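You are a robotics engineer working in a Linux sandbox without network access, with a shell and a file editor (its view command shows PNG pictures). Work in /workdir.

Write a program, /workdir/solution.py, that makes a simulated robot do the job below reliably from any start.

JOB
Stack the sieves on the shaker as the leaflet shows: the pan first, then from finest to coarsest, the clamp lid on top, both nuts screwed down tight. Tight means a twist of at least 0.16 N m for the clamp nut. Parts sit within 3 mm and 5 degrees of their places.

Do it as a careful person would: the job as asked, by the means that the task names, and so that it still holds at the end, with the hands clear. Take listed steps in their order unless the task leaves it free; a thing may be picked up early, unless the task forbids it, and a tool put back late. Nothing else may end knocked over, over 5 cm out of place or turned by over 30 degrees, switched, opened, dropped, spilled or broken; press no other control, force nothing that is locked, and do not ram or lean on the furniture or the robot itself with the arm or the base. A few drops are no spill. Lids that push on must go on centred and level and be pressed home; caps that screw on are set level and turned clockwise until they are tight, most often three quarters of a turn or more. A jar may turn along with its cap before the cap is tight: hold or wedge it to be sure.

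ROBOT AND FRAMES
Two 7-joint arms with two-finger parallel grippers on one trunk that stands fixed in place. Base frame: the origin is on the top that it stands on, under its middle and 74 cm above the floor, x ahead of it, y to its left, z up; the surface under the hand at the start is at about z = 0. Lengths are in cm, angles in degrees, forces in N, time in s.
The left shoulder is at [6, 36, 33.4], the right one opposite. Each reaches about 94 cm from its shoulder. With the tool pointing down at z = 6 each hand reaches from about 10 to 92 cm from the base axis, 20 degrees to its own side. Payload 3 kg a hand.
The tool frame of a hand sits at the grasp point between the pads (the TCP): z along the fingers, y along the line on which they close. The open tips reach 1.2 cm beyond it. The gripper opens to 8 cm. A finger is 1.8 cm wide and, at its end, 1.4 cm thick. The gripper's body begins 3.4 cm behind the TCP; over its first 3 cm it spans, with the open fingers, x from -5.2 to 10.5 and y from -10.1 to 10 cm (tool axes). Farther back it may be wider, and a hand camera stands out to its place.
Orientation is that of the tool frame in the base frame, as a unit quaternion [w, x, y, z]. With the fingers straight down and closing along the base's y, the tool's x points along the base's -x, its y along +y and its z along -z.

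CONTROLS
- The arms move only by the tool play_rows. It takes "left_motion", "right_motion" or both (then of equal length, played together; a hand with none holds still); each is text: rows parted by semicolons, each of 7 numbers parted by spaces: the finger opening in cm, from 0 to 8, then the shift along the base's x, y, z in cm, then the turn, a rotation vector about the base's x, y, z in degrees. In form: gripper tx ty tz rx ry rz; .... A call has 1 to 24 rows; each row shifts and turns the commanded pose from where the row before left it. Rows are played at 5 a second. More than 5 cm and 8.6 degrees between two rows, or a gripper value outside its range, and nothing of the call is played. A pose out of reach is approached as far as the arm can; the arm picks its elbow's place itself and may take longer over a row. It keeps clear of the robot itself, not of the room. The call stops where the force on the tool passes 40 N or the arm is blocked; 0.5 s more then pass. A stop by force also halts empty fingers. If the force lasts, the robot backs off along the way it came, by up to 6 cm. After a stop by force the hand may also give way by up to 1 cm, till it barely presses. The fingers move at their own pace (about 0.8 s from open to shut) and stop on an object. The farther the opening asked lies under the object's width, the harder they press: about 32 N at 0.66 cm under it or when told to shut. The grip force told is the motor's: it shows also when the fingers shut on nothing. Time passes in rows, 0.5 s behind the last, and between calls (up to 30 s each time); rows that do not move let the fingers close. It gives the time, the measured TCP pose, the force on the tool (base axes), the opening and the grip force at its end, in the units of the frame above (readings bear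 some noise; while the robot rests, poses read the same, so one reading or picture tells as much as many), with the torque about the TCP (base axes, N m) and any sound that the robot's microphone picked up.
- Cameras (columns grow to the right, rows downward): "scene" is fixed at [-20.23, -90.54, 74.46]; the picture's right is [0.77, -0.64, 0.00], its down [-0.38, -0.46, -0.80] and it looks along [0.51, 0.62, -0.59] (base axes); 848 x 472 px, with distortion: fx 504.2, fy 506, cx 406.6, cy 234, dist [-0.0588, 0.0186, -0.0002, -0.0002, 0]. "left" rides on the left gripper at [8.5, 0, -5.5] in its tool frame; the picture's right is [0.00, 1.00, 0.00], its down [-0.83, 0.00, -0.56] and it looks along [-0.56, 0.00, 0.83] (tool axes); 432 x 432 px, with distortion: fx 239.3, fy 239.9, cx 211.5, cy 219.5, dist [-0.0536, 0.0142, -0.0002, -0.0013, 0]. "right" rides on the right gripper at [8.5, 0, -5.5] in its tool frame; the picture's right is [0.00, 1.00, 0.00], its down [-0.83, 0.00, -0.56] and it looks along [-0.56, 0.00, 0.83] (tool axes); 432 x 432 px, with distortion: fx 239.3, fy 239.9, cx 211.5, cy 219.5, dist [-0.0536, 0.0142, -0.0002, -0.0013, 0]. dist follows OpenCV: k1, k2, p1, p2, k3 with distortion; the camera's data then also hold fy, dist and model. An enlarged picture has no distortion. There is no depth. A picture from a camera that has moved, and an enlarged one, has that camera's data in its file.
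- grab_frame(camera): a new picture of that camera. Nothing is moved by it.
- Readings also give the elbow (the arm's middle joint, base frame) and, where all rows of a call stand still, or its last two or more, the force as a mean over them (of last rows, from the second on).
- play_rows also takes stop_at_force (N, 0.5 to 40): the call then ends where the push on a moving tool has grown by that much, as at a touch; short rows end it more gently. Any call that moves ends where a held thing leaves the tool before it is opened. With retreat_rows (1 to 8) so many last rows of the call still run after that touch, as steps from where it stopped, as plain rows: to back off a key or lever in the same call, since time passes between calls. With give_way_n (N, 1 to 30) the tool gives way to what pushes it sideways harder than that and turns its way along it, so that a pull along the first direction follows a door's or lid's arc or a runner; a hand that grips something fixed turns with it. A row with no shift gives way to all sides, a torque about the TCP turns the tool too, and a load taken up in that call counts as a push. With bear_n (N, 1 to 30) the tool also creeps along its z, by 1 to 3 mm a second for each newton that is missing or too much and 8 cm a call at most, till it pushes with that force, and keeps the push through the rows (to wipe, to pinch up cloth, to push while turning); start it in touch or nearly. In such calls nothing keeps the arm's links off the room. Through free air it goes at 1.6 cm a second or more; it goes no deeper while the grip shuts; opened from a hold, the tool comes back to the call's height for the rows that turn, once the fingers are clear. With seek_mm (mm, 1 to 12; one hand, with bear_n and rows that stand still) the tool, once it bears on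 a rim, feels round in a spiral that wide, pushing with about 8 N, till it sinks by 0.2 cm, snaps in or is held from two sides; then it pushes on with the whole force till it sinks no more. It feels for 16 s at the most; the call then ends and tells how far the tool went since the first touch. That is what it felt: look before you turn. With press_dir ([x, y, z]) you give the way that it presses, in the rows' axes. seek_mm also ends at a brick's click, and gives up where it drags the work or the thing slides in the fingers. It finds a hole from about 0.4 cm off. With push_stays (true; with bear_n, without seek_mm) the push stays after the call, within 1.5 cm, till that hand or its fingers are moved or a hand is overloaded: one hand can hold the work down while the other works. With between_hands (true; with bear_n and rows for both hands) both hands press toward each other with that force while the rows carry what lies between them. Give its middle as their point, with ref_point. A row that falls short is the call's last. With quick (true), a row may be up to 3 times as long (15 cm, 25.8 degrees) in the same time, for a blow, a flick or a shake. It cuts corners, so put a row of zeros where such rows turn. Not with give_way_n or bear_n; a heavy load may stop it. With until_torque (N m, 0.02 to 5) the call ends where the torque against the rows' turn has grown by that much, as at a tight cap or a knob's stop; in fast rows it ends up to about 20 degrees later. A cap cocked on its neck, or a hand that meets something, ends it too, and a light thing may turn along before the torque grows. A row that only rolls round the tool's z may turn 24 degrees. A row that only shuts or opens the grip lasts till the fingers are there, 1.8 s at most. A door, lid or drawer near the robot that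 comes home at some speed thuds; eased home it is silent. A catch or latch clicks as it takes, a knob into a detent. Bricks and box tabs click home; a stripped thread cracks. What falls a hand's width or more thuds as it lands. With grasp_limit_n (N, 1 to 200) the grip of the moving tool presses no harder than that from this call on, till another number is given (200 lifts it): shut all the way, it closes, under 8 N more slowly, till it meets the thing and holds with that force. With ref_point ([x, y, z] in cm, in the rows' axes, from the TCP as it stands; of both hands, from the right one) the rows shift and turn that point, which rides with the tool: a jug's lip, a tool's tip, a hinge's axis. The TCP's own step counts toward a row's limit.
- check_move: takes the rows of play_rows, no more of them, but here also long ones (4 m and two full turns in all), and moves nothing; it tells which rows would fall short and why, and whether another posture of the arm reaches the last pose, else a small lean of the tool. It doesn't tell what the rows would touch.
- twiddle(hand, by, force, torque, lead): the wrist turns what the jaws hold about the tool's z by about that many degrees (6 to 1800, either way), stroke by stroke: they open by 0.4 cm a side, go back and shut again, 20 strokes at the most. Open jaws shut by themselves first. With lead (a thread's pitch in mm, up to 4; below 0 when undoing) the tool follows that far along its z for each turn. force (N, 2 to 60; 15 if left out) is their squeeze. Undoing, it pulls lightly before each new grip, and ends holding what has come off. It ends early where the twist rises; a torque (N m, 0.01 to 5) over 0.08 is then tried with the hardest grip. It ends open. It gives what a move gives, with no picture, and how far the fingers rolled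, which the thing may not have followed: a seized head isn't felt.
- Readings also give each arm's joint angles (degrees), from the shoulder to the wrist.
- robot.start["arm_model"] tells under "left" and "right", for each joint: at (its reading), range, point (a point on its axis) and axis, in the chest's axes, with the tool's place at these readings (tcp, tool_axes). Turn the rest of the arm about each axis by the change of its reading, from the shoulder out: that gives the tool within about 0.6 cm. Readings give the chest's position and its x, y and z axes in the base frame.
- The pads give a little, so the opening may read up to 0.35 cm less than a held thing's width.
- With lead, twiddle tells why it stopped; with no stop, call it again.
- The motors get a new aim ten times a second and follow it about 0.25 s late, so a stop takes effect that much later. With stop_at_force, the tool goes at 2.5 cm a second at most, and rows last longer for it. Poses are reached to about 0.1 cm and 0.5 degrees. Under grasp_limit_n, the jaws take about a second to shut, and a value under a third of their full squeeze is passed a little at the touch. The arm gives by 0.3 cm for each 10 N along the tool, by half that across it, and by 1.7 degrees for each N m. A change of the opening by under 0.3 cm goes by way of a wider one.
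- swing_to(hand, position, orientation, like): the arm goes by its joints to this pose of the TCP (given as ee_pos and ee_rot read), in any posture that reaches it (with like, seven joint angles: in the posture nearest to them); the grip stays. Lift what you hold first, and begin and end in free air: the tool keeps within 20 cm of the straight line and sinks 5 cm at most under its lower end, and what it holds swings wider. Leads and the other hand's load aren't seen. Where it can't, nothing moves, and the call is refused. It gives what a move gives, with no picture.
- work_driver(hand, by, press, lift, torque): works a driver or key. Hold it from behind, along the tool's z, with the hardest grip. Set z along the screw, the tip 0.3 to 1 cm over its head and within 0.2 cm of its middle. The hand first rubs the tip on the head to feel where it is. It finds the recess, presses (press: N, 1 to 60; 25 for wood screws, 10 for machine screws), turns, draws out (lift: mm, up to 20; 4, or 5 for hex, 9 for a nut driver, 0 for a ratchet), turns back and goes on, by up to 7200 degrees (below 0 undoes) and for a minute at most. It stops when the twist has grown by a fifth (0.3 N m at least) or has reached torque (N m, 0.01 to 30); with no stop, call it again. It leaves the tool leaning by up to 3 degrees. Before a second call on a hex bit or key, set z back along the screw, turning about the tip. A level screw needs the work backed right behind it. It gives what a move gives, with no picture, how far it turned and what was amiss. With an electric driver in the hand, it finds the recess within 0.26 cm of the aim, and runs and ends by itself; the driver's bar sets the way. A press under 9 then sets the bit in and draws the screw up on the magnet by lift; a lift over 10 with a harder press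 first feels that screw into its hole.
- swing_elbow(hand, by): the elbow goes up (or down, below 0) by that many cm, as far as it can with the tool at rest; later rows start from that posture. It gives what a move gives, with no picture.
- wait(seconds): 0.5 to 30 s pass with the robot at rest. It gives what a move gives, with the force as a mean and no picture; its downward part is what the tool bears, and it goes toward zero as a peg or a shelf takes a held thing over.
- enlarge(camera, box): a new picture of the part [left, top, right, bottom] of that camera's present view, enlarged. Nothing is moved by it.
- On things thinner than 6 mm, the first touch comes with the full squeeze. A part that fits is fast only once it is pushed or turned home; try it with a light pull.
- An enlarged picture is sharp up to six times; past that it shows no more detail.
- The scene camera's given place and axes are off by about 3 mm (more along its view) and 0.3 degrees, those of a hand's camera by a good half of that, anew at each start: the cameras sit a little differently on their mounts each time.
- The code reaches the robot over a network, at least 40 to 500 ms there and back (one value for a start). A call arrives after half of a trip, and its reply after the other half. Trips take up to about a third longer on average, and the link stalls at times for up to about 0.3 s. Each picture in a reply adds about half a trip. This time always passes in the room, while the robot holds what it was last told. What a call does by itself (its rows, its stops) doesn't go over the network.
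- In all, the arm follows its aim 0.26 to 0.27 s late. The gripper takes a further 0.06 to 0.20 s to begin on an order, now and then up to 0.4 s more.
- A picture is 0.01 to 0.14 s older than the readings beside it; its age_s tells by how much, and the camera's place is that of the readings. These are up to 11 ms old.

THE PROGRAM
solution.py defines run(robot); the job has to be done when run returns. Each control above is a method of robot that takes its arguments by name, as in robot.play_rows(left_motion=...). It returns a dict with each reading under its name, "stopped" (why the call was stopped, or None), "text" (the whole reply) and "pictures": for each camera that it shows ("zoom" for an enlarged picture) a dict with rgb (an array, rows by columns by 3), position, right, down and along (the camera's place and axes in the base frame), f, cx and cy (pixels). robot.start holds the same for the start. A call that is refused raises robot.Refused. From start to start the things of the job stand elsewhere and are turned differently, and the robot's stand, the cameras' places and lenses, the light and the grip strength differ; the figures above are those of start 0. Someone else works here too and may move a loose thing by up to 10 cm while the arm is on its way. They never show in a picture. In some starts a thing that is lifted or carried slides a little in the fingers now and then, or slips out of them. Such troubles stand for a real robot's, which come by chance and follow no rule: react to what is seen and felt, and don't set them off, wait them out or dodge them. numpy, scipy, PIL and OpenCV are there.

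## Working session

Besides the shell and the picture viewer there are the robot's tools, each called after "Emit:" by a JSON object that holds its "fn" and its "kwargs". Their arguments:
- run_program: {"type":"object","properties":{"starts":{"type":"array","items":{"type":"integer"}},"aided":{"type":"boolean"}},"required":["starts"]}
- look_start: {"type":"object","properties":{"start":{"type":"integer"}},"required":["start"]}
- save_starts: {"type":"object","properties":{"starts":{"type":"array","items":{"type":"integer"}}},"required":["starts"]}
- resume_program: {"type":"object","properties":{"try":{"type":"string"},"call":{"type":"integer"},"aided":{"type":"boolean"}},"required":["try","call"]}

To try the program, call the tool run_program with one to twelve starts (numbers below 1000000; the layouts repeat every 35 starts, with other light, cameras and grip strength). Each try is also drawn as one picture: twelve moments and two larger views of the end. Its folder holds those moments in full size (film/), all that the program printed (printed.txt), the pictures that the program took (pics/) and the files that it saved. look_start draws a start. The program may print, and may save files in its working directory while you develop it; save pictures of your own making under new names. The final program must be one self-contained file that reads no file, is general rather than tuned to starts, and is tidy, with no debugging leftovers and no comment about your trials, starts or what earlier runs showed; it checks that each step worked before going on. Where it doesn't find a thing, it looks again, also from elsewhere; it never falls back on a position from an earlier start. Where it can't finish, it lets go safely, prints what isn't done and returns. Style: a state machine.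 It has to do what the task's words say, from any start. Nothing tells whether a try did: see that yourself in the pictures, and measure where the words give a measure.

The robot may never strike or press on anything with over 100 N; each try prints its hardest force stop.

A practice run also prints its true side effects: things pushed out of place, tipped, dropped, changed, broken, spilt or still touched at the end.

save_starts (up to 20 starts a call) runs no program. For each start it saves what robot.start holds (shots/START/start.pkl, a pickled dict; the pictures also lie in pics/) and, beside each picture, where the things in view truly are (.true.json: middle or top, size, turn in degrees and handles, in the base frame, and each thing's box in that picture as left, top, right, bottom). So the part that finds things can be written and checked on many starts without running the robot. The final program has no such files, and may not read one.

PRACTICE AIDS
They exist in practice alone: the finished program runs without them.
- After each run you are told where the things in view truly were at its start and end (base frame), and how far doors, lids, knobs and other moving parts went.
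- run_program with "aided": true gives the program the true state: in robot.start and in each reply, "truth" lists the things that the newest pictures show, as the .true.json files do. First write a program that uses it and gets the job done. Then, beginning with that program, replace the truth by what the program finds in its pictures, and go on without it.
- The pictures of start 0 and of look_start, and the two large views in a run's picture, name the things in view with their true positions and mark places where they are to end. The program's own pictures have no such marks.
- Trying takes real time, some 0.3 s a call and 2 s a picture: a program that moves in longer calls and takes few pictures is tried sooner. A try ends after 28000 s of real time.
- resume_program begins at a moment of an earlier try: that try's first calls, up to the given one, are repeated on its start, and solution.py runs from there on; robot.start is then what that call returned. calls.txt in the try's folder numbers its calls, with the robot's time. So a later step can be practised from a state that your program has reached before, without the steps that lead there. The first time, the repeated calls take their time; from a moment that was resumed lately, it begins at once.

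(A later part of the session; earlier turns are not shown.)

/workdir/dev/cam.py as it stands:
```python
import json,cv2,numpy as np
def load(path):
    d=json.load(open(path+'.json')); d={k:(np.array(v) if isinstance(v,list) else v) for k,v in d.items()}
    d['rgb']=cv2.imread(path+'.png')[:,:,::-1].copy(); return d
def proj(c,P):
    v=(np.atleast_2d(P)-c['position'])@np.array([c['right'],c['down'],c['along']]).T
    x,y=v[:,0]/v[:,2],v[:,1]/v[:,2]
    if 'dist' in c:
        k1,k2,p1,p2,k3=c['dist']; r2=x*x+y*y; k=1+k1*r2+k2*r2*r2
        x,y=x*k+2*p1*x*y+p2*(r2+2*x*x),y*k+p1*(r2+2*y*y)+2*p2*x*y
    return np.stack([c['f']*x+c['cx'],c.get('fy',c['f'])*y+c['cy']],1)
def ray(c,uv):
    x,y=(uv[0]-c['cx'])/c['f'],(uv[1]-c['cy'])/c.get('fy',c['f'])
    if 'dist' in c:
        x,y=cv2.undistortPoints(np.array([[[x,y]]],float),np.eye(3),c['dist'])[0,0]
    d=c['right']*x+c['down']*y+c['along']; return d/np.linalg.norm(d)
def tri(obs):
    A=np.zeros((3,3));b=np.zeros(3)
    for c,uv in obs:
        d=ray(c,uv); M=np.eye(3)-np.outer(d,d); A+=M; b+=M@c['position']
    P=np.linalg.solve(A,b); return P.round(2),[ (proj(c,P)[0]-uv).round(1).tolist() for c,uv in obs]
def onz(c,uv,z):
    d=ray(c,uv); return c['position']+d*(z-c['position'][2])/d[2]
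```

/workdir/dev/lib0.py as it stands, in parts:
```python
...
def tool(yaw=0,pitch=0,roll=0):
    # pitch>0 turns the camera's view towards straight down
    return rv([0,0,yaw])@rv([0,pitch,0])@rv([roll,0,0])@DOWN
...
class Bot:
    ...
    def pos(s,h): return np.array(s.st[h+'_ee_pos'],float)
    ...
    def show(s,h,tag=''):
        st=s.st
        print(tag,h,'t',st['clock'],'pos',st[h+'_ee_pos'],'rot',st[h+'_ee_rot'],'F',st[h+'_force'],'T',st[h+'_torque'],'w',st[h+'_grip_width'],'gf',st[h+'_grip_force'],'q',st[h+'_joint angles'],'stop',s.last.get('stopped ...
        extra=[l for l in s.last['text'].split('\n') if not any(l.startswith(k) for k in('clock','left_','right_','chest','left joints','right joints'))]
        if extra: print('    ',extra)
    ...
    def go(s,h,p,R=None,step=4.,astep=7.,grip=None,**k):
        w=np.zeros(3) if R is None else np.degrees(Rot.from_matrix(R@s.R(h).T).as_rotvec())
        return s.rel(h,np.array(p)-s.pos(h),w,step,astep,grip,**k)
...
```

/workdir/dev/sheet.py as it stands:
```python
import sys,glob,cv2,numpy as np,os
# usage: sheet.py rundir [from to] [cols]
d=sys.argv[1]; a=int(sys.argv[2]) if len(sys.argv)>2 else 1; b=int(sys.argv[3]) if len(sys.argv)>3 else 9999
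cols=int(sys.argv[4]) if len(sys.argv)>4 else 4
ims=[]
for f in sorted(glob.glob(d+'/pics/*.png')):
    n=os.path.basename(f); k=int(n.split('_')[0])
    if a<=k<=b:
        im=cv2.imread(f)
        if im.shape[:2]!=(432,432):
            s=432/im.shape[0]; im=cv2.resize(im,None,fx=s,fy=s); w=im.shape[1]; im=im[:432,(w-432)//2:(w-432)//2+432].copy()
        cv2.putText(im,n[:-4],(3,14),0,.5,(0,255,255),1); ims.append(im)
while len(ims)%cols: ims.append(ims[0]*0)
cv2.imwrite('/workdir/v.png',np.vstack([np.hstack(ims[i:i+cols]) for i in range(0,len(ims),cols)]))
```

Emit:
{"fn": "run_program", "kwargs": {"starts": [1], "aided": true}}

```text
start 1: the program ran to its end; ended at 103 s after 70 calls; force stops 0; side effects: sieve knob is still touched; picture: runs/006_start1/film.png
truly, at the start (base frame, cm): sieve pan middle [22.6, -5.8, 1.9], turned -95.0 degrees; finest sieve middle [18.5, 51.1, 1.9], turned -80.0 degrees; fine sieve middle [37.6, -12.4, 1.9], turned -55.0 degrees; coarse sieve middle [18.4, 23.3, 1.9], turned -46.0 degrees; coarsest sieve middle [20.9, -24.9, 1.9], turned 92.0 degrees; clamp lid middle [36.5, 47.0, 2.1], turned -90.0 degrees; clamp nut middle [47.6, 1.3, 1.0], turned -125.0 degrees; clamp nut middle [51.3, -26.2, 1.0], turned 109.0 degrees; leaflet middle [67.1, 14.3, 13.3], turned -91.0 degrees
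truly, at the end (base frame, cm): sieve pan middle [22.6, -5.8, 1.9], turned -95.0 degrees; finest sieve middle [18.5, 51.1, 1.9], turned -80.0 degrees; fine sieve middle [37.3, -12.7, 1.9], turned -55.0 degrees; coarse sieve middle [18.4, 23.3, 1.9], turned -46.0 degrees; coarsest sieve middle [20.9, -24.9, 1.9], turned 92.0 degrees; clamp lid middle [36.6, 46.9, 2.1], turned -90.0 degrees; clamp nut middle [47.6, 1.3, 1.0], turned -125.0 degrees; clamp nut middle [39.8, -10.0, 39.1], turned -164.0 degrees; leaflet middle [67.1, 14.3, 13.3], turned -91.0 degrees
 [0.001, 0.708, -0.706, -0.001] F [-0.4, -0.6, 0.5] T [0.0, 0.0, -0.01] w 5.0 gf 0.1 q [-3.5, -18.6, -21.0, 169.5, -13.9, 28.7, 78.9] stop None
 left t 49.9 pos [36.62, 47.04, 3.17] rot [0.001, 0.708, -0.706, -0.001] F [-0.2, -1.0, -0.6] T [0.0, 0.03, -0.01] w 5.0 gf 0.2 q [-9.8, 13.8, -2.8, 165.2, 27.0, 1.3, 50.5] stop None
 left t 51.6 pos [36.62, 47.03, 3.18] rot [-0.001, -0.704, 0.71, 0.001] F [0.2, 0.3, -0.4] T [0.01, 0.02, 0.03] w 2.74 gf 41.1 q [-9.9, 13.8, -2.8, 165.2, 26.9, 1.3, 50.2] stop None
 left t 57.8 pos [39.76, 24.64, 39.9] rot [0.0, -0.001, 1.0, 0.001] F [0.8, -0.4, -1.5] T [0.0, 0.02, -0.01] w 2.74 gf 40.9 q [35.2, -38.0, -13.5, 143.2, -8.7, 74.2, 27.1] stop None
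w left t 61.5 pos [39.75, 24.68, 39.91] rot [0.0, -0.003, 1.0, 0.001] F [0.1, 0.7, -2.5] T [0.02, 0.0, 0.03] w 2.74 gf 41.7 q [35.1, -38.0, -13.5, 143.2, -8.7, 74.2, 27.1] stop None
 right t 65.2 pos [39.59, 5.84, 42.92] rot [0.332, -0.625, 0.626, 0.328] F [0.1, -0.3, -0.2] T [-0.01, -0.02, 0.01] w 8.0 gf 0.1 q [48.1, -19.1, -2.3, 137.5, 68.8, 37.1, -93.2] stop None
 right t 67.1 pos [39.82, 6.67, 35.67] rot [-0.408, 0.578, -0.577, -0.407] F [0.6, -1.0, 0.1] T [0.04, -0.01, -0.02] w 8.0 gf 0.1 q [51.3, -11.4, -7.9, 141.1, 102.0, 43.6, -127.9] stop None
 left t 74.7 pos [36.57, 47.03, 3.1] rot [0.001, -0.707, 0.707, -0.002] F [-0.8, -0.1, -1.4] T [-0.03, -0.02, 0.01] w 2.75 gf 41.1 q [-7.5, 14.3, -3.0, 164.4, 36.4, 1.4, 43.3] stop stopped in row 1 (left hand): the force on the tool changed by as much as was asked; the commanded pose now lies on the row's line, as far along as the tool got
     ["stopped in row 1 (left hand): the force on the tool changed by as much as was asked; the commanded pose now lies on the row's line, as far along as the tool got"]
 right t 90.0 pos [51.22, -26.1, 1.8] rot [0.0, -0.001, 1.0, 0.001] F [0.4, -0.8, -0.6] T [-0.04, -0.01, -0.01] w 5.95 gf 0.1 q [-0.7, 26.5, 9.6, 141.2, -18.6, 13.2, 26.0] stop None
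 right t 91.8 pos [51.27, -26.11, 1.81] rot [0.001, -0.001, 1.0, 0.0] F [-0.1, 0.2, 0.3] T [-0.04, 0.01, 0.01] w 3.73 gf 41.1 q [-0.6, 26.5, 9.5, 141.2, -18.6, 13.3, 26.0] stop None
 left t 101.8 pos [39.85, 8.51, 43.05] rot [0.332, 0.623, 0.626, -0.331] F [-0.2, 0.3, -0.2] T [0.03, -0.02, -0.05] w 7.99 gf 0.0 q [87.6, -61.2, -55.1, 154.1, -6.7, 30.5, -50.3] stop None
 left t 103.2 pos [39.61, 8.01, 35.35] rot [0.406, 0.578, 0.579, -0.407] F [-0.9, -0.5, 0.3] T [0.0, 0.03, 0.0] w 7.99 gf 0.1 q [95.0, -70.6, -75.1, 163.5, -7.7, 12.1, -65.9] stop None
```

```bash
cd /workdir; head -22 runs/006_start1/printed.txt; python3 dev/sheet.py runs/006_start1 1 999 5
```

```text
a [ 32.45 -12.4   15.  ] right t 6.8 pos [32.4, -12.25, 14.92] rot [-0.002, -0.707, 0.707, 0.001] F [0.9, 0.9, 0.6] T [0.03, -0.01, -0.01] w 2.97 gf 0.1 q [33.5, -11.5, 9.4, 164.1, 4.1, 27.6, -50.9] stop None
w right t 8.4 pos [32.39, -12.26, 14.92] rot [-0.002, -0.706, 0.708, 0.001] F [0.2, 0.8, 0.2] T [0.01, 0.02, 0.0] w 2.97 gf 0.0 q [33.5, -11.5, 9.4, 164.1, 4.1, 27.6, -50.9] stop None
b right t 9.2 pos [32.47, -12.42, 15.03] rot [0.002, -0.706, 0.708, -0.001] F [-0.5, 0.2, -0.2] T [-0.01, -0.01, 0.0] w 2.97 gf 0.0 q [33.4, -11.9, 9.4, 164.5, 4.0, 27.1, -50.9] stop None
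a [ 32.45 -12.4    6.  ] right t 10.7 pos [32.54, -12.48, 5.93] rot [0.0, 0.71, -0.705, 0.001] F [-0.7, 1.3, -0.2] T [-0.01, -0.05, 0.0] w 2.97 gf 0.1 q [32.4, 8.8, 7.0, 162.9, -8.4, 8.5, -42.7] stop None
w right t 12.3 pos [32.58, -12.56, 5.86] rot [-0.001, 0.71, -0.705, 0.001] F [-0.1, -0.3, -0.1] T [0.02, 0.01, -0.02] w 2.97 gf 0.1 q [32.3, 8.9, 7.0, 162.9, -8.4, 8.2, -42.9] stop None
b right t 13.1 pos [32.43, -12.39, 5.96] rot [-0.003, -0.706, 0.708, 0.001] F [0.4, 0.4, -0.5] T [-0.01, -0.02, -0.01] w 2.97 gf 0.0 q [32.0, 8.6, 7.8, 162.8, -7.3, 9.2, -42.8] stop None
 right t 15.1 pos [32.46, -12.21, 2.66] rot [-0.003, -0.706, 0.708, 0.001] F [-0.7, 0.4, -0.4] T [-0.06, 0.0, -0.04] w 2.97 gf 0.1 q [36.5, 16.6, 2.4, 160.6, -11.8, 3.3, -39.2] stop None
 right t 16.1 pos [32.49, -12.23, 2.7] rot [-0.002, -0.706, 0.708, -0.001] F [1.2, 0.5, 0.2] T [-0.01, -0.06, 0.02] w 0.33 gf 40.7 q [36.8, 16.5, 2.1, 160.6, -12.0, 3.2, -39.1] stop None
 right t 17.1 pos [32.34, -12.23, 5.64] rot [-0.004, -0.706, 0.708, 0.001] F [-0.3, -0.7, -1.2] T [-0.02, 0.05, 0.01] w 0.33 gf 41.0 q [31.5, 9.5, 8.4, 162.5, -8.2, 8.7, -42.1] stop None
w right t 20.8 pos [32.44, -12.19, 5.59] rot [-0.001, -0.706, 0.708, 0.001] F [0.4, 0.4, -1.7] T [-0.01, 0.04, -0.04] w 0.33 gf 41.0 q [32.0, 9.6, 7.7, 162.5, -8.9, 8.1, -41.5] stop None
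 right t 23.2 pos [32.29, -12.55, 40.76] rot [-0.001, -0.706, 0.708, 0.0] F [0.3, 0.5, -1.9] T [0.01, 0.09, 0.02] w 0.33 gf 41.0 q [31.0, -38.1, 8.7, 142.6, 5.6, 75.4, -53.5] stop None
 left t 27.8 pos [37.23, 5.98, 44.21] rot [0.33, 0.625, 0.626, -0.33] F [-0.2, -0.5, 0.1] T [0.02, -0.02, -0.01] w 8.0 gf 0.0 q [78.4, -50.8, -39.8, 154.7, 20.6, 29.7, -65.0] stop None
 left t 29.6 pos [37.45, 5.36, 36.01] rot [0.41, 0.578, 0.575, -0.408] F [0.1, 0.6, -0.3] T [0.03, 0.01, 0.03] w 8.0 gf 0.1 q [97.2, -63.5, -63.9, 164.3, 26.8, 7.3, -87.6] stop None
 left t 31.7 pos [37.42, 3.46, 54.76] rot [0.179, 0.682, 0.686, -0.181] F [0.4, 0.2, 0.4] T [0.04, 0.0, 0.02] w 8.0 gf 0.0 q [70.5, -34.2, -24.3, 125.0, 6.9, 64.7, -44.0] stop None
 right t 36.5 pos [32.22, -12.61, 2.67] rot [0.001, -0.706, 0.708, 0.0] F [-0.2, -0.5, 3.5] T [0.15, -0.06, 0.02] w 0.32 gf 40.9 q [35.3, 16.4, 2.2, 161.4, -16.4, 2.3, -36.0] stop stopped in row 1 (right hand): the force on the tool changed by as much as was asked; the commanded pose now lies on the row's line, as far along as the tool got
     ["stopped in row 1 (right hand): the force on the tool changed by as much as was asked; the commanded pose now lies on the row's line, as far along as the tool got"]
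 left t 46.7 pos [36.22, 47.46, 15.24] rot [0.001, 0.708, -0.706, -0.001] F [-0.4, -0.6, 0.5] T [0.0, 0.0, -0.01] w 5.0 gf 0.1 q [-3.5, -18.6, -21.0, 169.5, -13.9, 28.7, 78.9] stop None
 left t 49.9 pos [36.62, 47.04, 3.17] rot [0.001, 0.708, -0.706, -0.001] F [-0.2, -1.0, -0.6] T [0.0, 0.03, -0.01] w 5.0 gf 0.2 q [-9.8, 13.8, -2.8, 165.2, 27.0, 1.3, 50.5] stop None
 left t 51.6 pos [36.62, 47.03, 3.18] rot [-0.001, -0.704, 0.71, 0.001] F [0.2, 0.3, -0.4] T [0.01, 0.02, 0.03] w 2.74 gf 41.1 q [-9.9, 13.8, -2.8, 165.2, 26.9, 1.3, 50.2] stop None
 left t 57.8 pos [39.76, 24.64, 39.9] rot [0.0, -0.001, 1.0, 0.001] F [0.8, -0.4, -1.5] T [0.0, 0.02, -0.01] w 2.74 gf 40.9 q [35.2, -38.0, -13.5, 143.2, -8.7, 74.2, 27.1] stop None
w left t 61.5 pos [39.75, 24.68, 39.91] rot [0.0, -0.003, 1.0, 0.001] F [0.1, 0.7, -2.5] T [0.02, 0.0, 0.03] w 2.74 gf 41.7 q [35.1, -38.0, -13.5, 143.2, -8.7, 74.2, 27.1] stop None
 right t 65.2 pos [39.59, 5.84, 42.92] rot [0.332, -0.625, 0.626, 0.328] F [0.1, -0.3, -0.2] T [-0.01, -0.02, 0.01] w 8.0 gf 0.1 q [48.1, -19.1, -2.3, 137.5, 68.8, 37.1, -93.2] stop None
```

View /workdir/v.png

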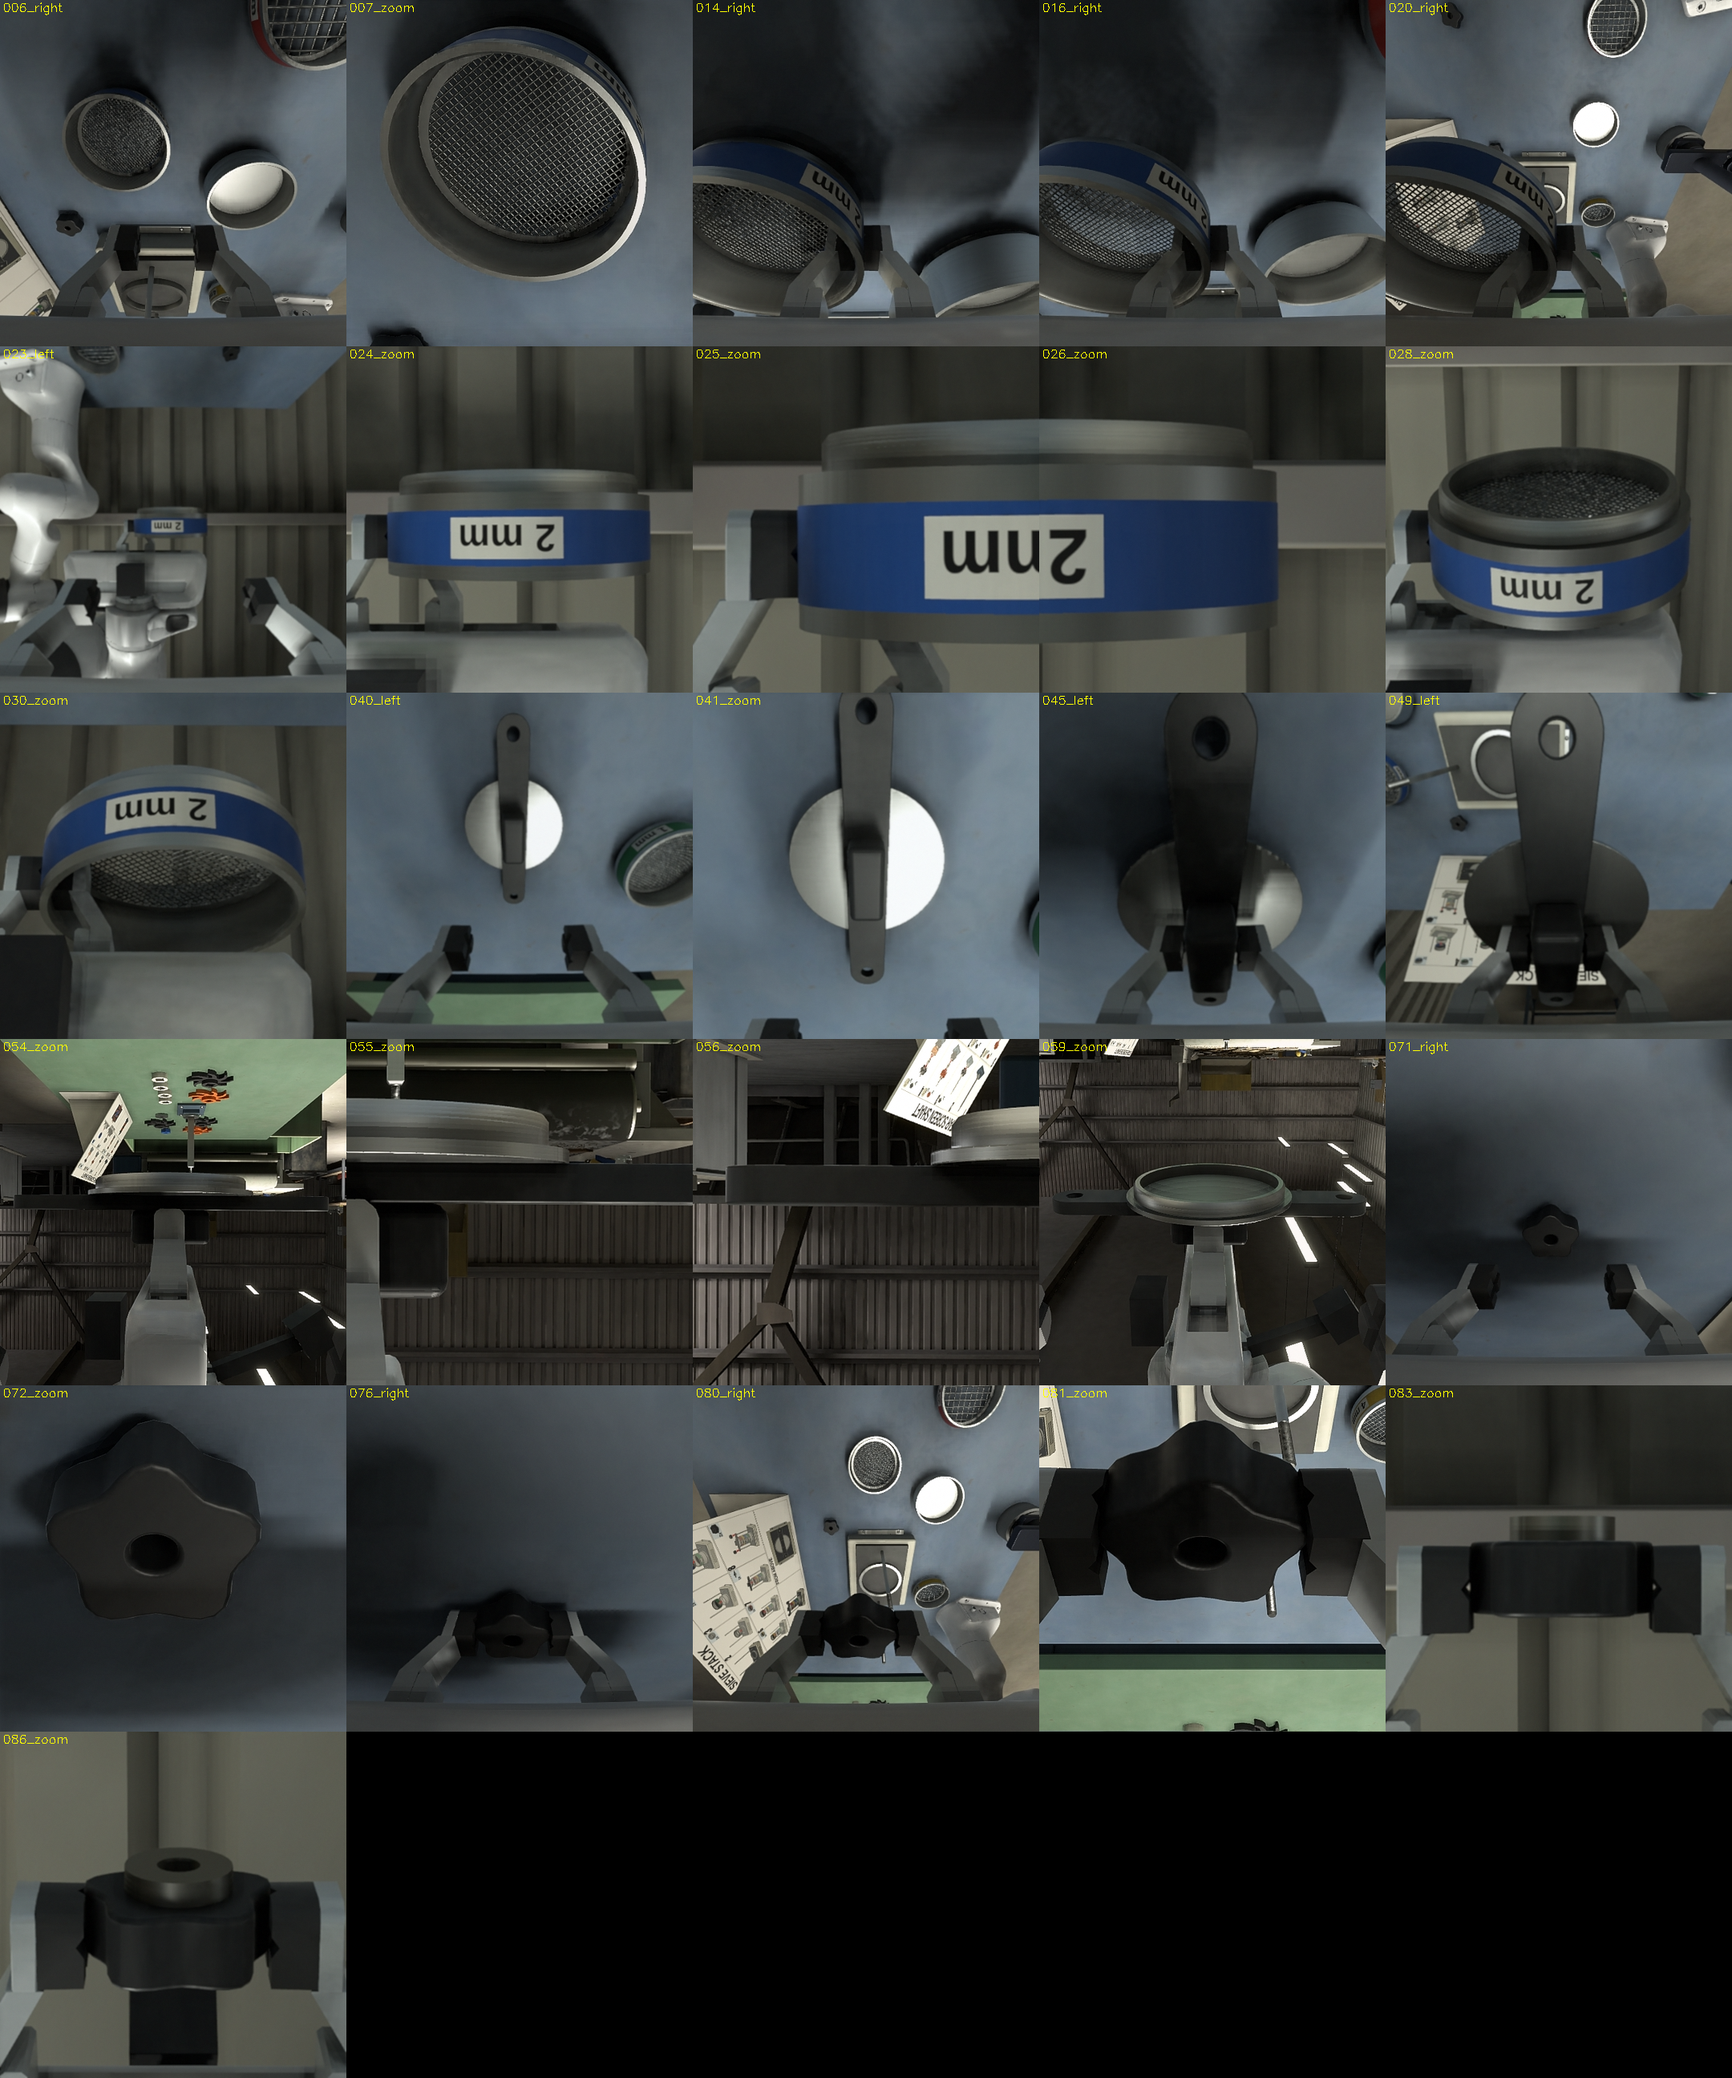

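```bash
cd /workdir; cat > dev/e3.py <<'E'
def run(robot):
    b=Bot(robot)
    b.go('left',[38,50,35],tool(30)); b.show('left')
    B=np.array([6,36,0.])
    for az in (-50,0,25,55):
      for yaw in (-90,0,90):
        out=[]
        for r in (26,22,19,16):
            p=B+[r*np.cos(np.radians(az)),r*np.sin(np.radians(az)),15]
            d=p-b.pos('left')
            rows='3 0 0 0 0 0 %f;3 %f %f %f 0 0 0;3 0 0 -12.3 0 0 0'%(yaw+az-30,*d)
            t=robot.check_move(left_motion=rows)['text']
            print(az,yaw,r,t)
    for r in (74,77,80,82):
        p=np.array([6+r*np.cos(.9),-36+r*np.sin(.9),15]); d=p-b.pos('right')
        print(r,robot.check_move(right_motion='3 0 0 0 0 0 50;3 %f %f %f 0 0 0;3 0 0 -12.3 0 0 0'%tuple(d))['text'])
    for r in (30,27,24,21,18):
        p=B+[r*np.cos(np.radians(25)),r*np.sin(np.radians(25)),9]
        b.go('left',p,tool(25)); b.show('left',r); print(b.st['left_elbow'])
E
cat dev/lib0.py dev/e3.py > solution.py
```

```text
(no output)
```

Emit:
{"fn": "run_program", "kwargs": {"starts": [1], "aided": true}}

```text
start 1: the program ran to its end; ended at 16 s after 58 calls; force stops 0; side effects: none; picture: runs/007_start1/film.png
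truly, at the start (base frame, cm): sieve pan middle [22.6, -5.8, 1.9], turned -95.0 degrees; finest sieve middle [18.5, 51.1, 1.9], turned -80.0 degrees; fine sieve middle [37.6, -12.4, 1.9], turned -55.0 degrees; coarse sieve middle [18.4, 23.3, 1.9], turned -46.0 degrees; coarsest sieve middle [20.9, -24.9, 1.9], turned 92.0 degrees; clamp lid middle [36.5, 47.0, 2.1], turned -90.0 degrees; clamp nut middle [47.6, 1.3, 1.0], turned -125.0 degrees; clamp nut middle [51.3, -26.2, 1.0], turned 109.0 degrees; leaflet middle [67.1, 14.3, 13.3], turned -91.0 degrees
truly, at the end (base frame, cm): sieve pan middle [22.6, -5.8, 1.9], turned -95.0 degrees; fine sieve middle [37.6, -12.4, 1.9], turned -55.0 degrees; coarsest sieve middle [20.9, -24.9, 1.9], turned 92.0 degrees; clamp lid middle [36.5, 47.0, 2.1], turned -90.0 degrees; clamp nut middle [47.6, 1.3, 1.0], turned -125.0 degrees; clamp nut middle [51.3, -26.2, 1.0], turned 109.0 degrees
es about the base axes)
55 90 26 every row is in reach
55 90 22 left hand would fall short: row 2, 3 (row 2: joint 2, 4 at its end (1 is at the shoulder); short by 6.7 cm and 0.0 degrees; another posture of the arm reaches the last pose)
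55 90 19 left hand would fall short: row 2, 3 (row 2: joint 2, 4 at its end (1 is at the shoulder); short by 9.9 cm and 0.0 degrees; no clear posture reaches the last pose from here; it does with the tool turned by [-15.0, -3.0, 0.0] degrees about the base axes)
55 90 16 left hand would fall short: row 2, 3 (row 2: joint 2, 4 at its end (1 is at the shoulder); short by 12.2 cm and 0.0 degrees; no clear posture reaches the last pose from here)
74 every row is in reach
77 every row is in reach
80 every row is in reach
82 right hand would fall short: row 2, 3 (row 2: the arm is stretched; short by 1.8 cm and 0.0 degrees; no clear posture reaches the last pose from here; it does with the tool turned by [23.0, -19.0, 0.0] degrees about the base axes)
30 left t 10.2 pos [33.33, 48.58, 8.62] rot [0.0, -0.217, 0.976, 0.0] F [-0.2, 0.4, 0.6] T [0.01, -0.04, 0.02] w 8.0 gf 0.0 q [3.3, -4.6, -32.0, 173.1, -12.6, 11.0, 8.8] stop None
[10.9, 40.16, 65.49]
27 left t 13.4 pos [30.52, 47.47, 8.94] rot [0.002, -0.217, 0.976, 0.0] F [-0.2, -0.5, -0.3] T [0.02, 0.04, 0.03] w 8.0 gf 0.1 q [-81.7, -19.1, 76.4, 173.7, 61.2, 21.3, -40.2] stop None
[12.72, 26.45, 64.14]
24 left t 14.7 pos [29.18, 46.71, 9.03] rot [-0.003, -0.217, 0.976, -0.001] F [-0.1, 0.3, 0.0] T [0.01, 0.01, 0.02] w 8.0 gf 0.0 q [-84.4, -44.8, 88.6, 173.6, 81.8, 45.5, -50.0] stop None
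     ['left hand out of reach, approached as far as the arm can: row 1 (row 1: joint 4 at its end (1 is at the shoulder); short by 1.6 cm and 0.0 degrees)']
[12.2, 13.29, 55.9]
21 left t 15.5 pos [29.01, 46.69, 9.01] rot [-0.003, -0.217, 0.976, -0.001] F [-0.1, 0.5, -0.5] T [-0.02, 0.0, 0.0] w 8.0 gf 0.1 q [-84.2, -52.4, 90.7, 173.7, 85.4, 52.9, -50.9] stop None
     ['left hand out of reach, approached as far as the arm can: row 1 (row 1: joint 4 at its end (1 is at the shoulder); short by 2.2 cm and 0.0 degrees)']
[11.79, 10.19, 52.51]
18 left t 16.4 pos [29.0, 46.68, 9.0] rot [-0.003, -0.217, 0.976, -0.001] F [0.4, 0.4, 0.2] T [-0.03, 0.05, -0.02] w 8.0 gf 0.1 q [-83.8, -62.8, 93.3, 173.6, 89.6, 62.8, -51.3] stop None
     ['left hand out of reach, approached as far as the arm can: row 1 (row 1: joint 4 at its end (1 is at the shoulder); short by 3.5 cm and 0.0 degrees)']
[10.75, 7.02, 47.19]
```

```bash
cd /workdir; head -49 runs/007_start1/printed.txt | sed 's/left hand would fall short://; s/(1 is at the shoulder)//; s/posture of the arm reaches the last pose/P/; s/no clear posture reaches the last pose from here/NO/; s/degrees about the base axes//; s/and 0.0 degrees//'
```

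```text
 left t 3.0 pos [38.05, 50.09, 35.1] rot [0.001, -0.258, 0.966, 0.0] F [-0.1, -0.5, 1.0] T [0.0, 0.01, -0.06] w 8.0 gf 0.1 q [-1.6, -39.1, -19.6, 150.1, -13.2, 67.7, 17.9] stop None
-50 -90 26  row 2, 3 (row 2: joint 2, 4 at its end ; short by 14.2 cm ; another P)
-50 -90 22  row 2, 3 (row 2: joint 2, 4 at its end ; short by 18.2 cm ; another P)
-50 -90 19  row 2, 3 (row 2: joint 2, 4 at its end ; short by 19.5 cm ; NO; it does with the tool turned by [23.0, 19.0, 0.0] )
-50 -90 16  row 2, 3 (row 2: joint 2, 4 at its end ; short by 20.3 cm ; NO)
-50 0 26  row 2, 3 (row 2: joint 2, 4 at its end ; short by 11.9 cm ; another P)
-50 0 22  row 2, 3 (row 2: the arm would meet the robot's body; short by 18.9 cm ; another P)
-50 0 19  row 2, 3 (row 2: joint 2, 4 at its end ; short by 19.7 cm ; NO; it does with the tool turned by [3.0, 30.0, 0.0] )
-50 0 16  row 2, 3 (row 2: joint 2, 4 at its end ; short by 20.6 cm ; NO)
-50 90 26  row 2, 3 (row 2: the arm would meet the robot's body; short by 16.7 cm ; another P)
-50 90 22  row 2, 3 (row 2: joint 2, 4 at its end ; short by 18.5 cm ; another P)
-50 90 19  row 2, 3 (row 2: joint 2, 4 at its end ; short by 19.9 cm ; NO; it does with the tool turned by [3.0, 30.0, 0.0] )
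-50 90 16  row 2, 3 (row 2: joint 2, 4 at its end ; short by 20.8 cm ; NO)
0 -90 26  row 2, 3 (row 2: the arm would meet the robot's body; short by 3.2 cm ; another P)
0 -90 22  row 2, 3 (row 2: the arm would meet the robot's body; short by 7.4 cm ; another P)
0 -90 19  row 2, 3 (row 2: the arm would meet the robot's body; short by 9.7 cm ; NO; it does with the tool turned by [0.0, 15.0, 0.0] )
0 -90 16  row 2, 3 (row 2: joint 4 at its end ; short by 11.9 cm ; NO)
0 0 26  row 2, 3 (row 2: the arm would meet the robot's body; short by 3.5 cm ; another P)
0 0 22  row 2, 3 (row 2: the arm would meet the robot's body; short by 8.0 cm ; another P)
0 0 19  row 2, 3 (row 2: the arm would meet the robot's body; short by 10.2 cm ; NO; it does with the tool turned by [-21.0, 21.0, 0.0] )
0 0 16  row 2, 3 (row 2: the arm would meet the robot's body; short by 12.8 cm ; NO)
0 90 26  row 2, 3 (row 2: the arm would meet the robot's body; short by 2.6 cm ; another P)
0 90 22  row 2, 3 (row 2: joint 4, 7 at its end ; short by 8.6 cm ; another P)
0 90 19  row 2, 3 (row 2: joint 4, 7 at its end ; short by 10.8 cm ; NO; it does with the tool turned by [0.0, 15.0, 0.0] )
0 90 16  row 2, 3 (row 2: joint 4, 7 at its end ; short by 12.8 cm ; NO)
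25 -90 26 every row is in reach
25 -90 22  row 2, 3 (row 2: joint 2, 4 at its end ; short by 4.9 cm ; another P)
25 -90 19  row 2, 3 (row 2: the arm would meet the robot's body; short by 8.6 cm ; NO; it does with the tool turned by [-6.0, 14.0, 0.0] )
25 -90 16  row 2, 3 (row 2: the arm would meet the robot's body; short by 10.6 cm ; NO)
25 0 26 every row is in reach
25 0 22  row 2, 3 (row 2: joint 2, 4 at its end ; short by 5.0 cm ; another P)
25 0 19  row 2, 3 (row 2: the arm would meet the robot's body; short by 9.0 cm ; NO; it does with the tool turned by [-6.0, 14.0, 0.0] )
25 0 16  row 2, 3 (row 2: the arm would meet the robot's body; short by 11.1 cm ; NO; it does with the tool turned by [-13.0, 27.0, 0.0] )
25 90 26 every row is in reach
25 90 22  row 2, 3 (row 2: joint 2, 4 at its end ; short by 5.3 cm ; another P)
25 90 19  row 2, 3 (row 2: joint 2, 4 at its end ; short by 8.1 cm ; NO; it does with the tool turned by [-14.0, 5.0, 0.0] )
25 90 16  row 2, 3 (row 2: joint 2, 4 at its end ; short by 10.7 cm ; NO)
55 -90 26  row 3 (row 3: joint 2, 4 at its end ; short by 10.3 cm ; another P)
55 -90 22  row 2, 3 (row 2: joint 2, 4 at its end ; short by 7.1 cm ; another P)
55 -90 19  row 2, 3 (row 2: joint 4 at its end ; short by 10.9 cm ; NO; it does with the tool turned by [-12.0, 9.0, 0.0] )
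55 -90 16  row 2, 3 (row 2: joint 2, 4 at its end ; short by 12.5 cm ; NO)
55 0 26 every row is in reach
55 0 22  row 2, 3 (row 2: joint 2, 4 at its end ; short by 7.1 cm ; another P)
55 0 19  row 2, 3 (row 2: the arm would meet the robot's body; short by 10.8 cm ; NO; it does with the tool turned by [-15.0, -3.0, 0.0] )
55 0 16  row 2, 3 (row 2: joint 4 at its end ; short by 12.8 cm ; NO; it does with the tool turned by [-25.0, 17.0, 0.0] )
55 90 26 every row is in reach
55 90 22  row 2, 3 (row 2: joint 2, 4 at its end ; short by 6.7 cm ; another P)
55 90 19  row 2, 3 (row 2: joint 2, 4 at its end ; short by 9.9 cm ; NO; it does with the tool turned by [-15.0, -3.0, 0.0] )
55 90 16  row 2, 3 (row 2: joint 2, 4 at its end ; short by 12.2 cm ; NO)
```

```bash
cd /workdir; cat > dev/reach.py <<'E'
import json,numpy as np
for s in range(35):
    t=json.load(open(f'/workdir/shots/{s}/pics/000_scene.true.json'))['things']
    o=[]
    for x in t:
        if x['name']=='leaflet': continue
        c=np.array(x['centre'][:2]); dl=np.linalg.norm(c-[6,36]); dr=np.linalg.norm(c-[6,-36])
        e=5.15 if 'sieve' in x['name'] else 0
        if min(dl,dr)+e<31: o.append('%s %s L%.0f R%.0f'%(x['name'],c,dl,dr))
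    print(s,len(t),o)
E
python3 dev/reach.py
```

```text
0 8 ['sieve pan [ 19.5 -21.3] L59 R20', 'finest sieve [28.7 24. ] L26 R64', 'coarsest sieve [ 18.7 -54.2] L91 R22']
1 9 ['finest sieve [18.5 51.1] L20 R88', 'coarse sieve [18.4 23.3] L18 R61', 'coarsest sieve [ 20.9 -24.9] L63 R19']
2 9 ['finest sieve [19.9 41.9] L15 R79', 'coarse sieve [14.9 22.3] L16 R59', 'coarsest sieve [ 27.3 -37.7] L77 R21']
3 9 ['finest sieve [17.3 52. ] L20 R89', 'coarse sieve [22.3 29.8] L17 R68']
4 9 ['finest sieve [26.1 46. ] L22 R84', 'coarse sieve [22.7 29.7] L18 R68', 'coarsest sieve [ 14.5 -12.3] L49 R25']
5 7 ['coarse sieve [29.9 32.1] L24 R72']
6 8 ['coarse sieve [27.7 43.8] L23 R83', 'coarsest sieve [ 14.6 -17.4] L54 R20']
7 9 ['coarse sieve [25.2 24.1] L23 R63', 'coarsest sieve [ 29.4 -39.2] L79 R24']
8 9 ['fine sieve [ 26.8 -38.1] L77 R21', 'coarsest sieve [ 15.5 -56. ] L92 R22']
9 9 ['coarse sieve [12.2 15.4] L22 R52', 'coarsest sieve [ 29.8 -28.5] L69 R25']
10 9 ['finest sieve [18.3 21.8] L19 R59', 'coarse sieve [26.8 39. ] L21 R78', 'coarsest sieve [ 20.5 -18.7] L57 R23', 'clamp nut [ 32.6 -28.8] L70 R28']
11 9 ['finest sieve [23.5 38.4] L18 R76', 'coarse sieve [10.  17.9] L19 R54', 'clamp nut [11.  -9.1] L45 R27']
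12 7 ['finest sieve [21.2 41.4] L16 R79', 'coarse sieve [15.5 23.5] L16 R60', 'coarsest sieve [ 23.4 -38.3] L76 R18']
13 9 ['finest sieve [19.9 53.2] L22 R90', 'coarse sieve [27.7 36.6] L22 R76', 'coarsest sieve [ 14.3 -22. ] L59 R16']
14 8 ['coarsest sieve [ 21.4 -22.4] L60 R21']
15 9 ['finest sieve [17.1 48.9] L17 R86', 'coarse sieve [25.  32.9] L19 R71', 'clamp nut [ 33.9 -26.9] L69 R29']
16 9 ['finest sieve [19.9 54.2] L23 R91', 'coarse sieve [19.6 22.5] L19 R60', 'coarsest sieve [ 23.2 -30.2] L68 R18', 'clamp nut [ 23.4 -11.5] L51 R30']
17 9 ['coarse sieve [16.3 20.5] L19 R57']
18 8 ['coarse sieve [15.6 20.4] L18 R57']
19 9 ['coarse sieve [20.3 23.2] L19 R61']
20 8 ['coarse sieve [16.3 17.2] L21 R54', 'coarsest sieve [ 20.3 -21.4] L59 R20']
21 8 ['finest sieve [18.2 52.6] L21 R89', 'coarse sieve [30.2 37.3] L24 R77']
22 8 ['coarse sieve [20.5 19. ] L22 R57', 'coarsest sieve [ 31.2 -30.9] L71 R26']
23 8 ['coarsest sieve [ 22.1 -20. ] L58 R23']
24 9 ['finest sieve [23.9 41.5] L19 R80', 'coarse sieve [20.4 22.8] L20 R61', 'coarsest sieve [ 20.7 -26.1] L64 R18', 'clamp nut [ 32.3 -29.9] L71 R27']
25 9 ['sieve pan [ 14.7 -20.4] L57 R18', 'finest sieve [18.5 49.8] L19 R87', 'coarse sieve [23.  28.2] L19 R66', 'coarsest sieve [ 28.2 -34.6] L74 R22']
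26 9 ['finest sieve [28.2 41.6] L23 R81', 'coarse sieve [19.9 24.4] L18 R62', 'coarsest sieve [ 25.6 -28.2] L67 R21', 'clamp nut [ 29.  -43.8] L83 R24']
27 8 ['finest sieve [28.2 47.6] L25 R86', 'coarsest sieve [ 27.2 -34.7] L74 R21', 'clamp lid [27.2 26.7] L23 R66', 'clamp nut [ 32.9 -48.3] L88 R30']
28 9 ['finest sieve [16.8 49.1] L17 R86', 'coarse sieve [26.8 29.8] L22 R69', 'coarsest sieve [ 25.7 -41.7] L80 R21', 'clamp nut [ 34.1 -29.1] L71 R29']
29 9 ['finest sieve [15.4 53.3] L20 R90', 'coarse sieve [22.8 35.3] L17 R73', 'clamp nut [ 32.4 -29.3] L70 R27']
30 9 ['finest sieve [24.8 48.7] L23 R87', 'coarse sieve [20.  17.4] L23 R55', 'coarsest sieve [ 23.7 -30.8] L69 R18']
31 8 ['coarse sieve [22.1 32.2] L17 R70', 'coarsest sieve [ 31.  -32.2] L73 R25']
32 9 ['coarse sieve [23.7 35.8] L18 R74', 'coarsest sieve [ 18.7 -18.9] L56 R21']
33 9 ['coarse sieve [31.5 35.5] L26 R76', 'coarsest sieve [ 26.2 -27.2] L66 R22']
34 8 ['coarse sieve [20.6 21.6] L21 R59', 'coarsest sieve [ 29.2 -41. ] L80 R24']
```

```bash
cd /workdir; cat > dev/k0.py <<'E'
import pickle,numpy as np
from scipy.spatial.transform import Rotation as Rot
np.set_printoptions(precision=3,suppress=True,linewidth=150)
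for s in (0,7):
  d=pickle.load(open(f'/workdir/shots/{s}/start.pkl','rb'))
  for h in('left','right'):
    m=d['arm_model'][h]; P=np.array(m['point']+[m['tcp']]); A=np.array(m['axis']); T=np.array(m['tool_axes'])
    for j in range(7):
        R=Rot.from_rotvec(-np.radians(m['at'][j])*A[j]/np.linalg.norm(A[j])).as_matrix()
        P[j+1:]=(P[j+1:]-P[j])@R.T+P[j]; A[j+1:]=A[j+1:]@R.T; T=T@R.T
    print(h); print(np.hstack([P[:7],A]),P[7],T.ravel())
E
python3 dev/k0.py
```

```text
left
[[ 6.    36.     0.     0.     0.    -1.   ]
 [ 6.    36.     0.     0.     1.     0.   ]
 [ 6.001 35.999 31.606  0.    -0.    -1.   ]
 [14.248 35.994 31.607  0.     1.    -0.   ]
 [ 5.998 35.996 70.008  0.    -0.    -1.   ]
 [ 5.998 35.996 70.008  0.     1.    -0.   ]
 [-2.806 36.008 80.708  0.    -0.    -1.   ]] [-2.806 36.01  90.708] [ 1. -0.  0.  0.  1. -0. -0.  0.  1.]
right
[[  6.    -36.      0.      0.      0.      1.   ]
 [  6.    -36.      0.     -0.      1.      0.   ]
 [  5.999 -35.997  31.607   0.      0.      1.   ]
 [ 14.253 -35.997  31.599  -0.      1.      0.   ]
 [  6.002 -36.006  69.996   0.     -0.      1.   ]
 [  6.002 -36.006  69.996  -0.      1.      0.   ]
 [ -2.802 -36.002  80.695   0.     -0.      1.   ]] [ -2.793 -36.004  90.695] [ 1.  0. -0. -0.  1.  0.  0. -0.  1.]
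left
[[ 6.    36.     0.     0.     0.    -1.   ]
 [ 6.    36.     0.     0.     1.     0.   ]
 [ 5.999 36.001 31.604 -0.     0.    -1.   ]
 [14.248 35.999 31.604  0.     1.     0.   ]
 [ 6.001 35.995 70.008  0.    -0.    -1.   ]
 [ 6.001 35.995 70.008  0.     1.    -0.   ]
 [-2.797 36.004 80.709 -0.     0.    -1.   ]] [-2.797 36.005 90.709] [ 1. -0. -0.  0.  1.  0.  0. -0.  1.]
right
[[  6.    -36.      0.      0.      0.      1.   ]
 [  6.    -36.      0.      0.      1.      0.   ]
 [  6.001 -35.999  31.598  -0.      0.      1.   ]
 [ 14.251 -35.999  31.607   0.      1.      0.   ]
 [  5.998 -35.999  70.006  -0.     -0.      1.   ]
 [  5.998 -35.999  70.006   0.      1.      0.   ]
 [ -2.809 -36.002  80.705  -0.     -0.      1.   ]] [ -2.811 -36.004  90.705] [ 1. -0.  0.  0.  1.  0. -0. -0.  1.]
```

```bash
cd /workdir/dev; cat > w.py <<'E'
from cam import *
c=load('/workdir/shots/8/pics/000_scene')
for uv in [(597,10),(600,60),(640,400),(645,440)]: print('wall',onz(c,uv,-74).round(1))
for uv in [(615,82),(650,377),(128,362),(150,75)]: print('table',onz(c,uv,0).round(1))
c=load('/workdir/shots/19/pics/000_scene')
for uv in [(1452-848,5),(1470-848,60),(1485-848,420)]: print('wall',onz(c,uv,-74).round(1))
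for uv in [(1500-848,78),(1500-848,393),(985-848,346),(1042-848,42)]: print('table',onz(c,uv,0).round(1))
c=load('/workdir/shots/6/pics/000_scene')
for uv in [(645,50),(602,452),(60,45)]: print('table',onz(c,uv,0).round(1))
E
python3 w.py
```

```text
wall [ 168.2 -101.4  -74. ]
wall [ 140.7 -100.2  -74. ]
wall [  -4.7 -102.6  -74. ]
wall [ -18.4 -103.1  -74. ]
table [ 78.  -77.9   0. ]
table [ -7.2 -78.7   0. ]
table [-7.  50.7  0. ]
table [77.  59.7  0. ]
wall [148.6 -58.6 -74. ]
wall [123.6 -66.2 -74. ]
wall [-18.4 -72.7 -74. ]
table [ 76.5 -49.9   0. ]
table [ -8.9 -49.6   0. ]
table [-8.3 80.3  0. ]
table [76.7 79.4  0. ]
table [ 76.8 -43.2   0. ]
table [-11.8 -44.6   0. ]
table [49.4 89.1  0. ]
```

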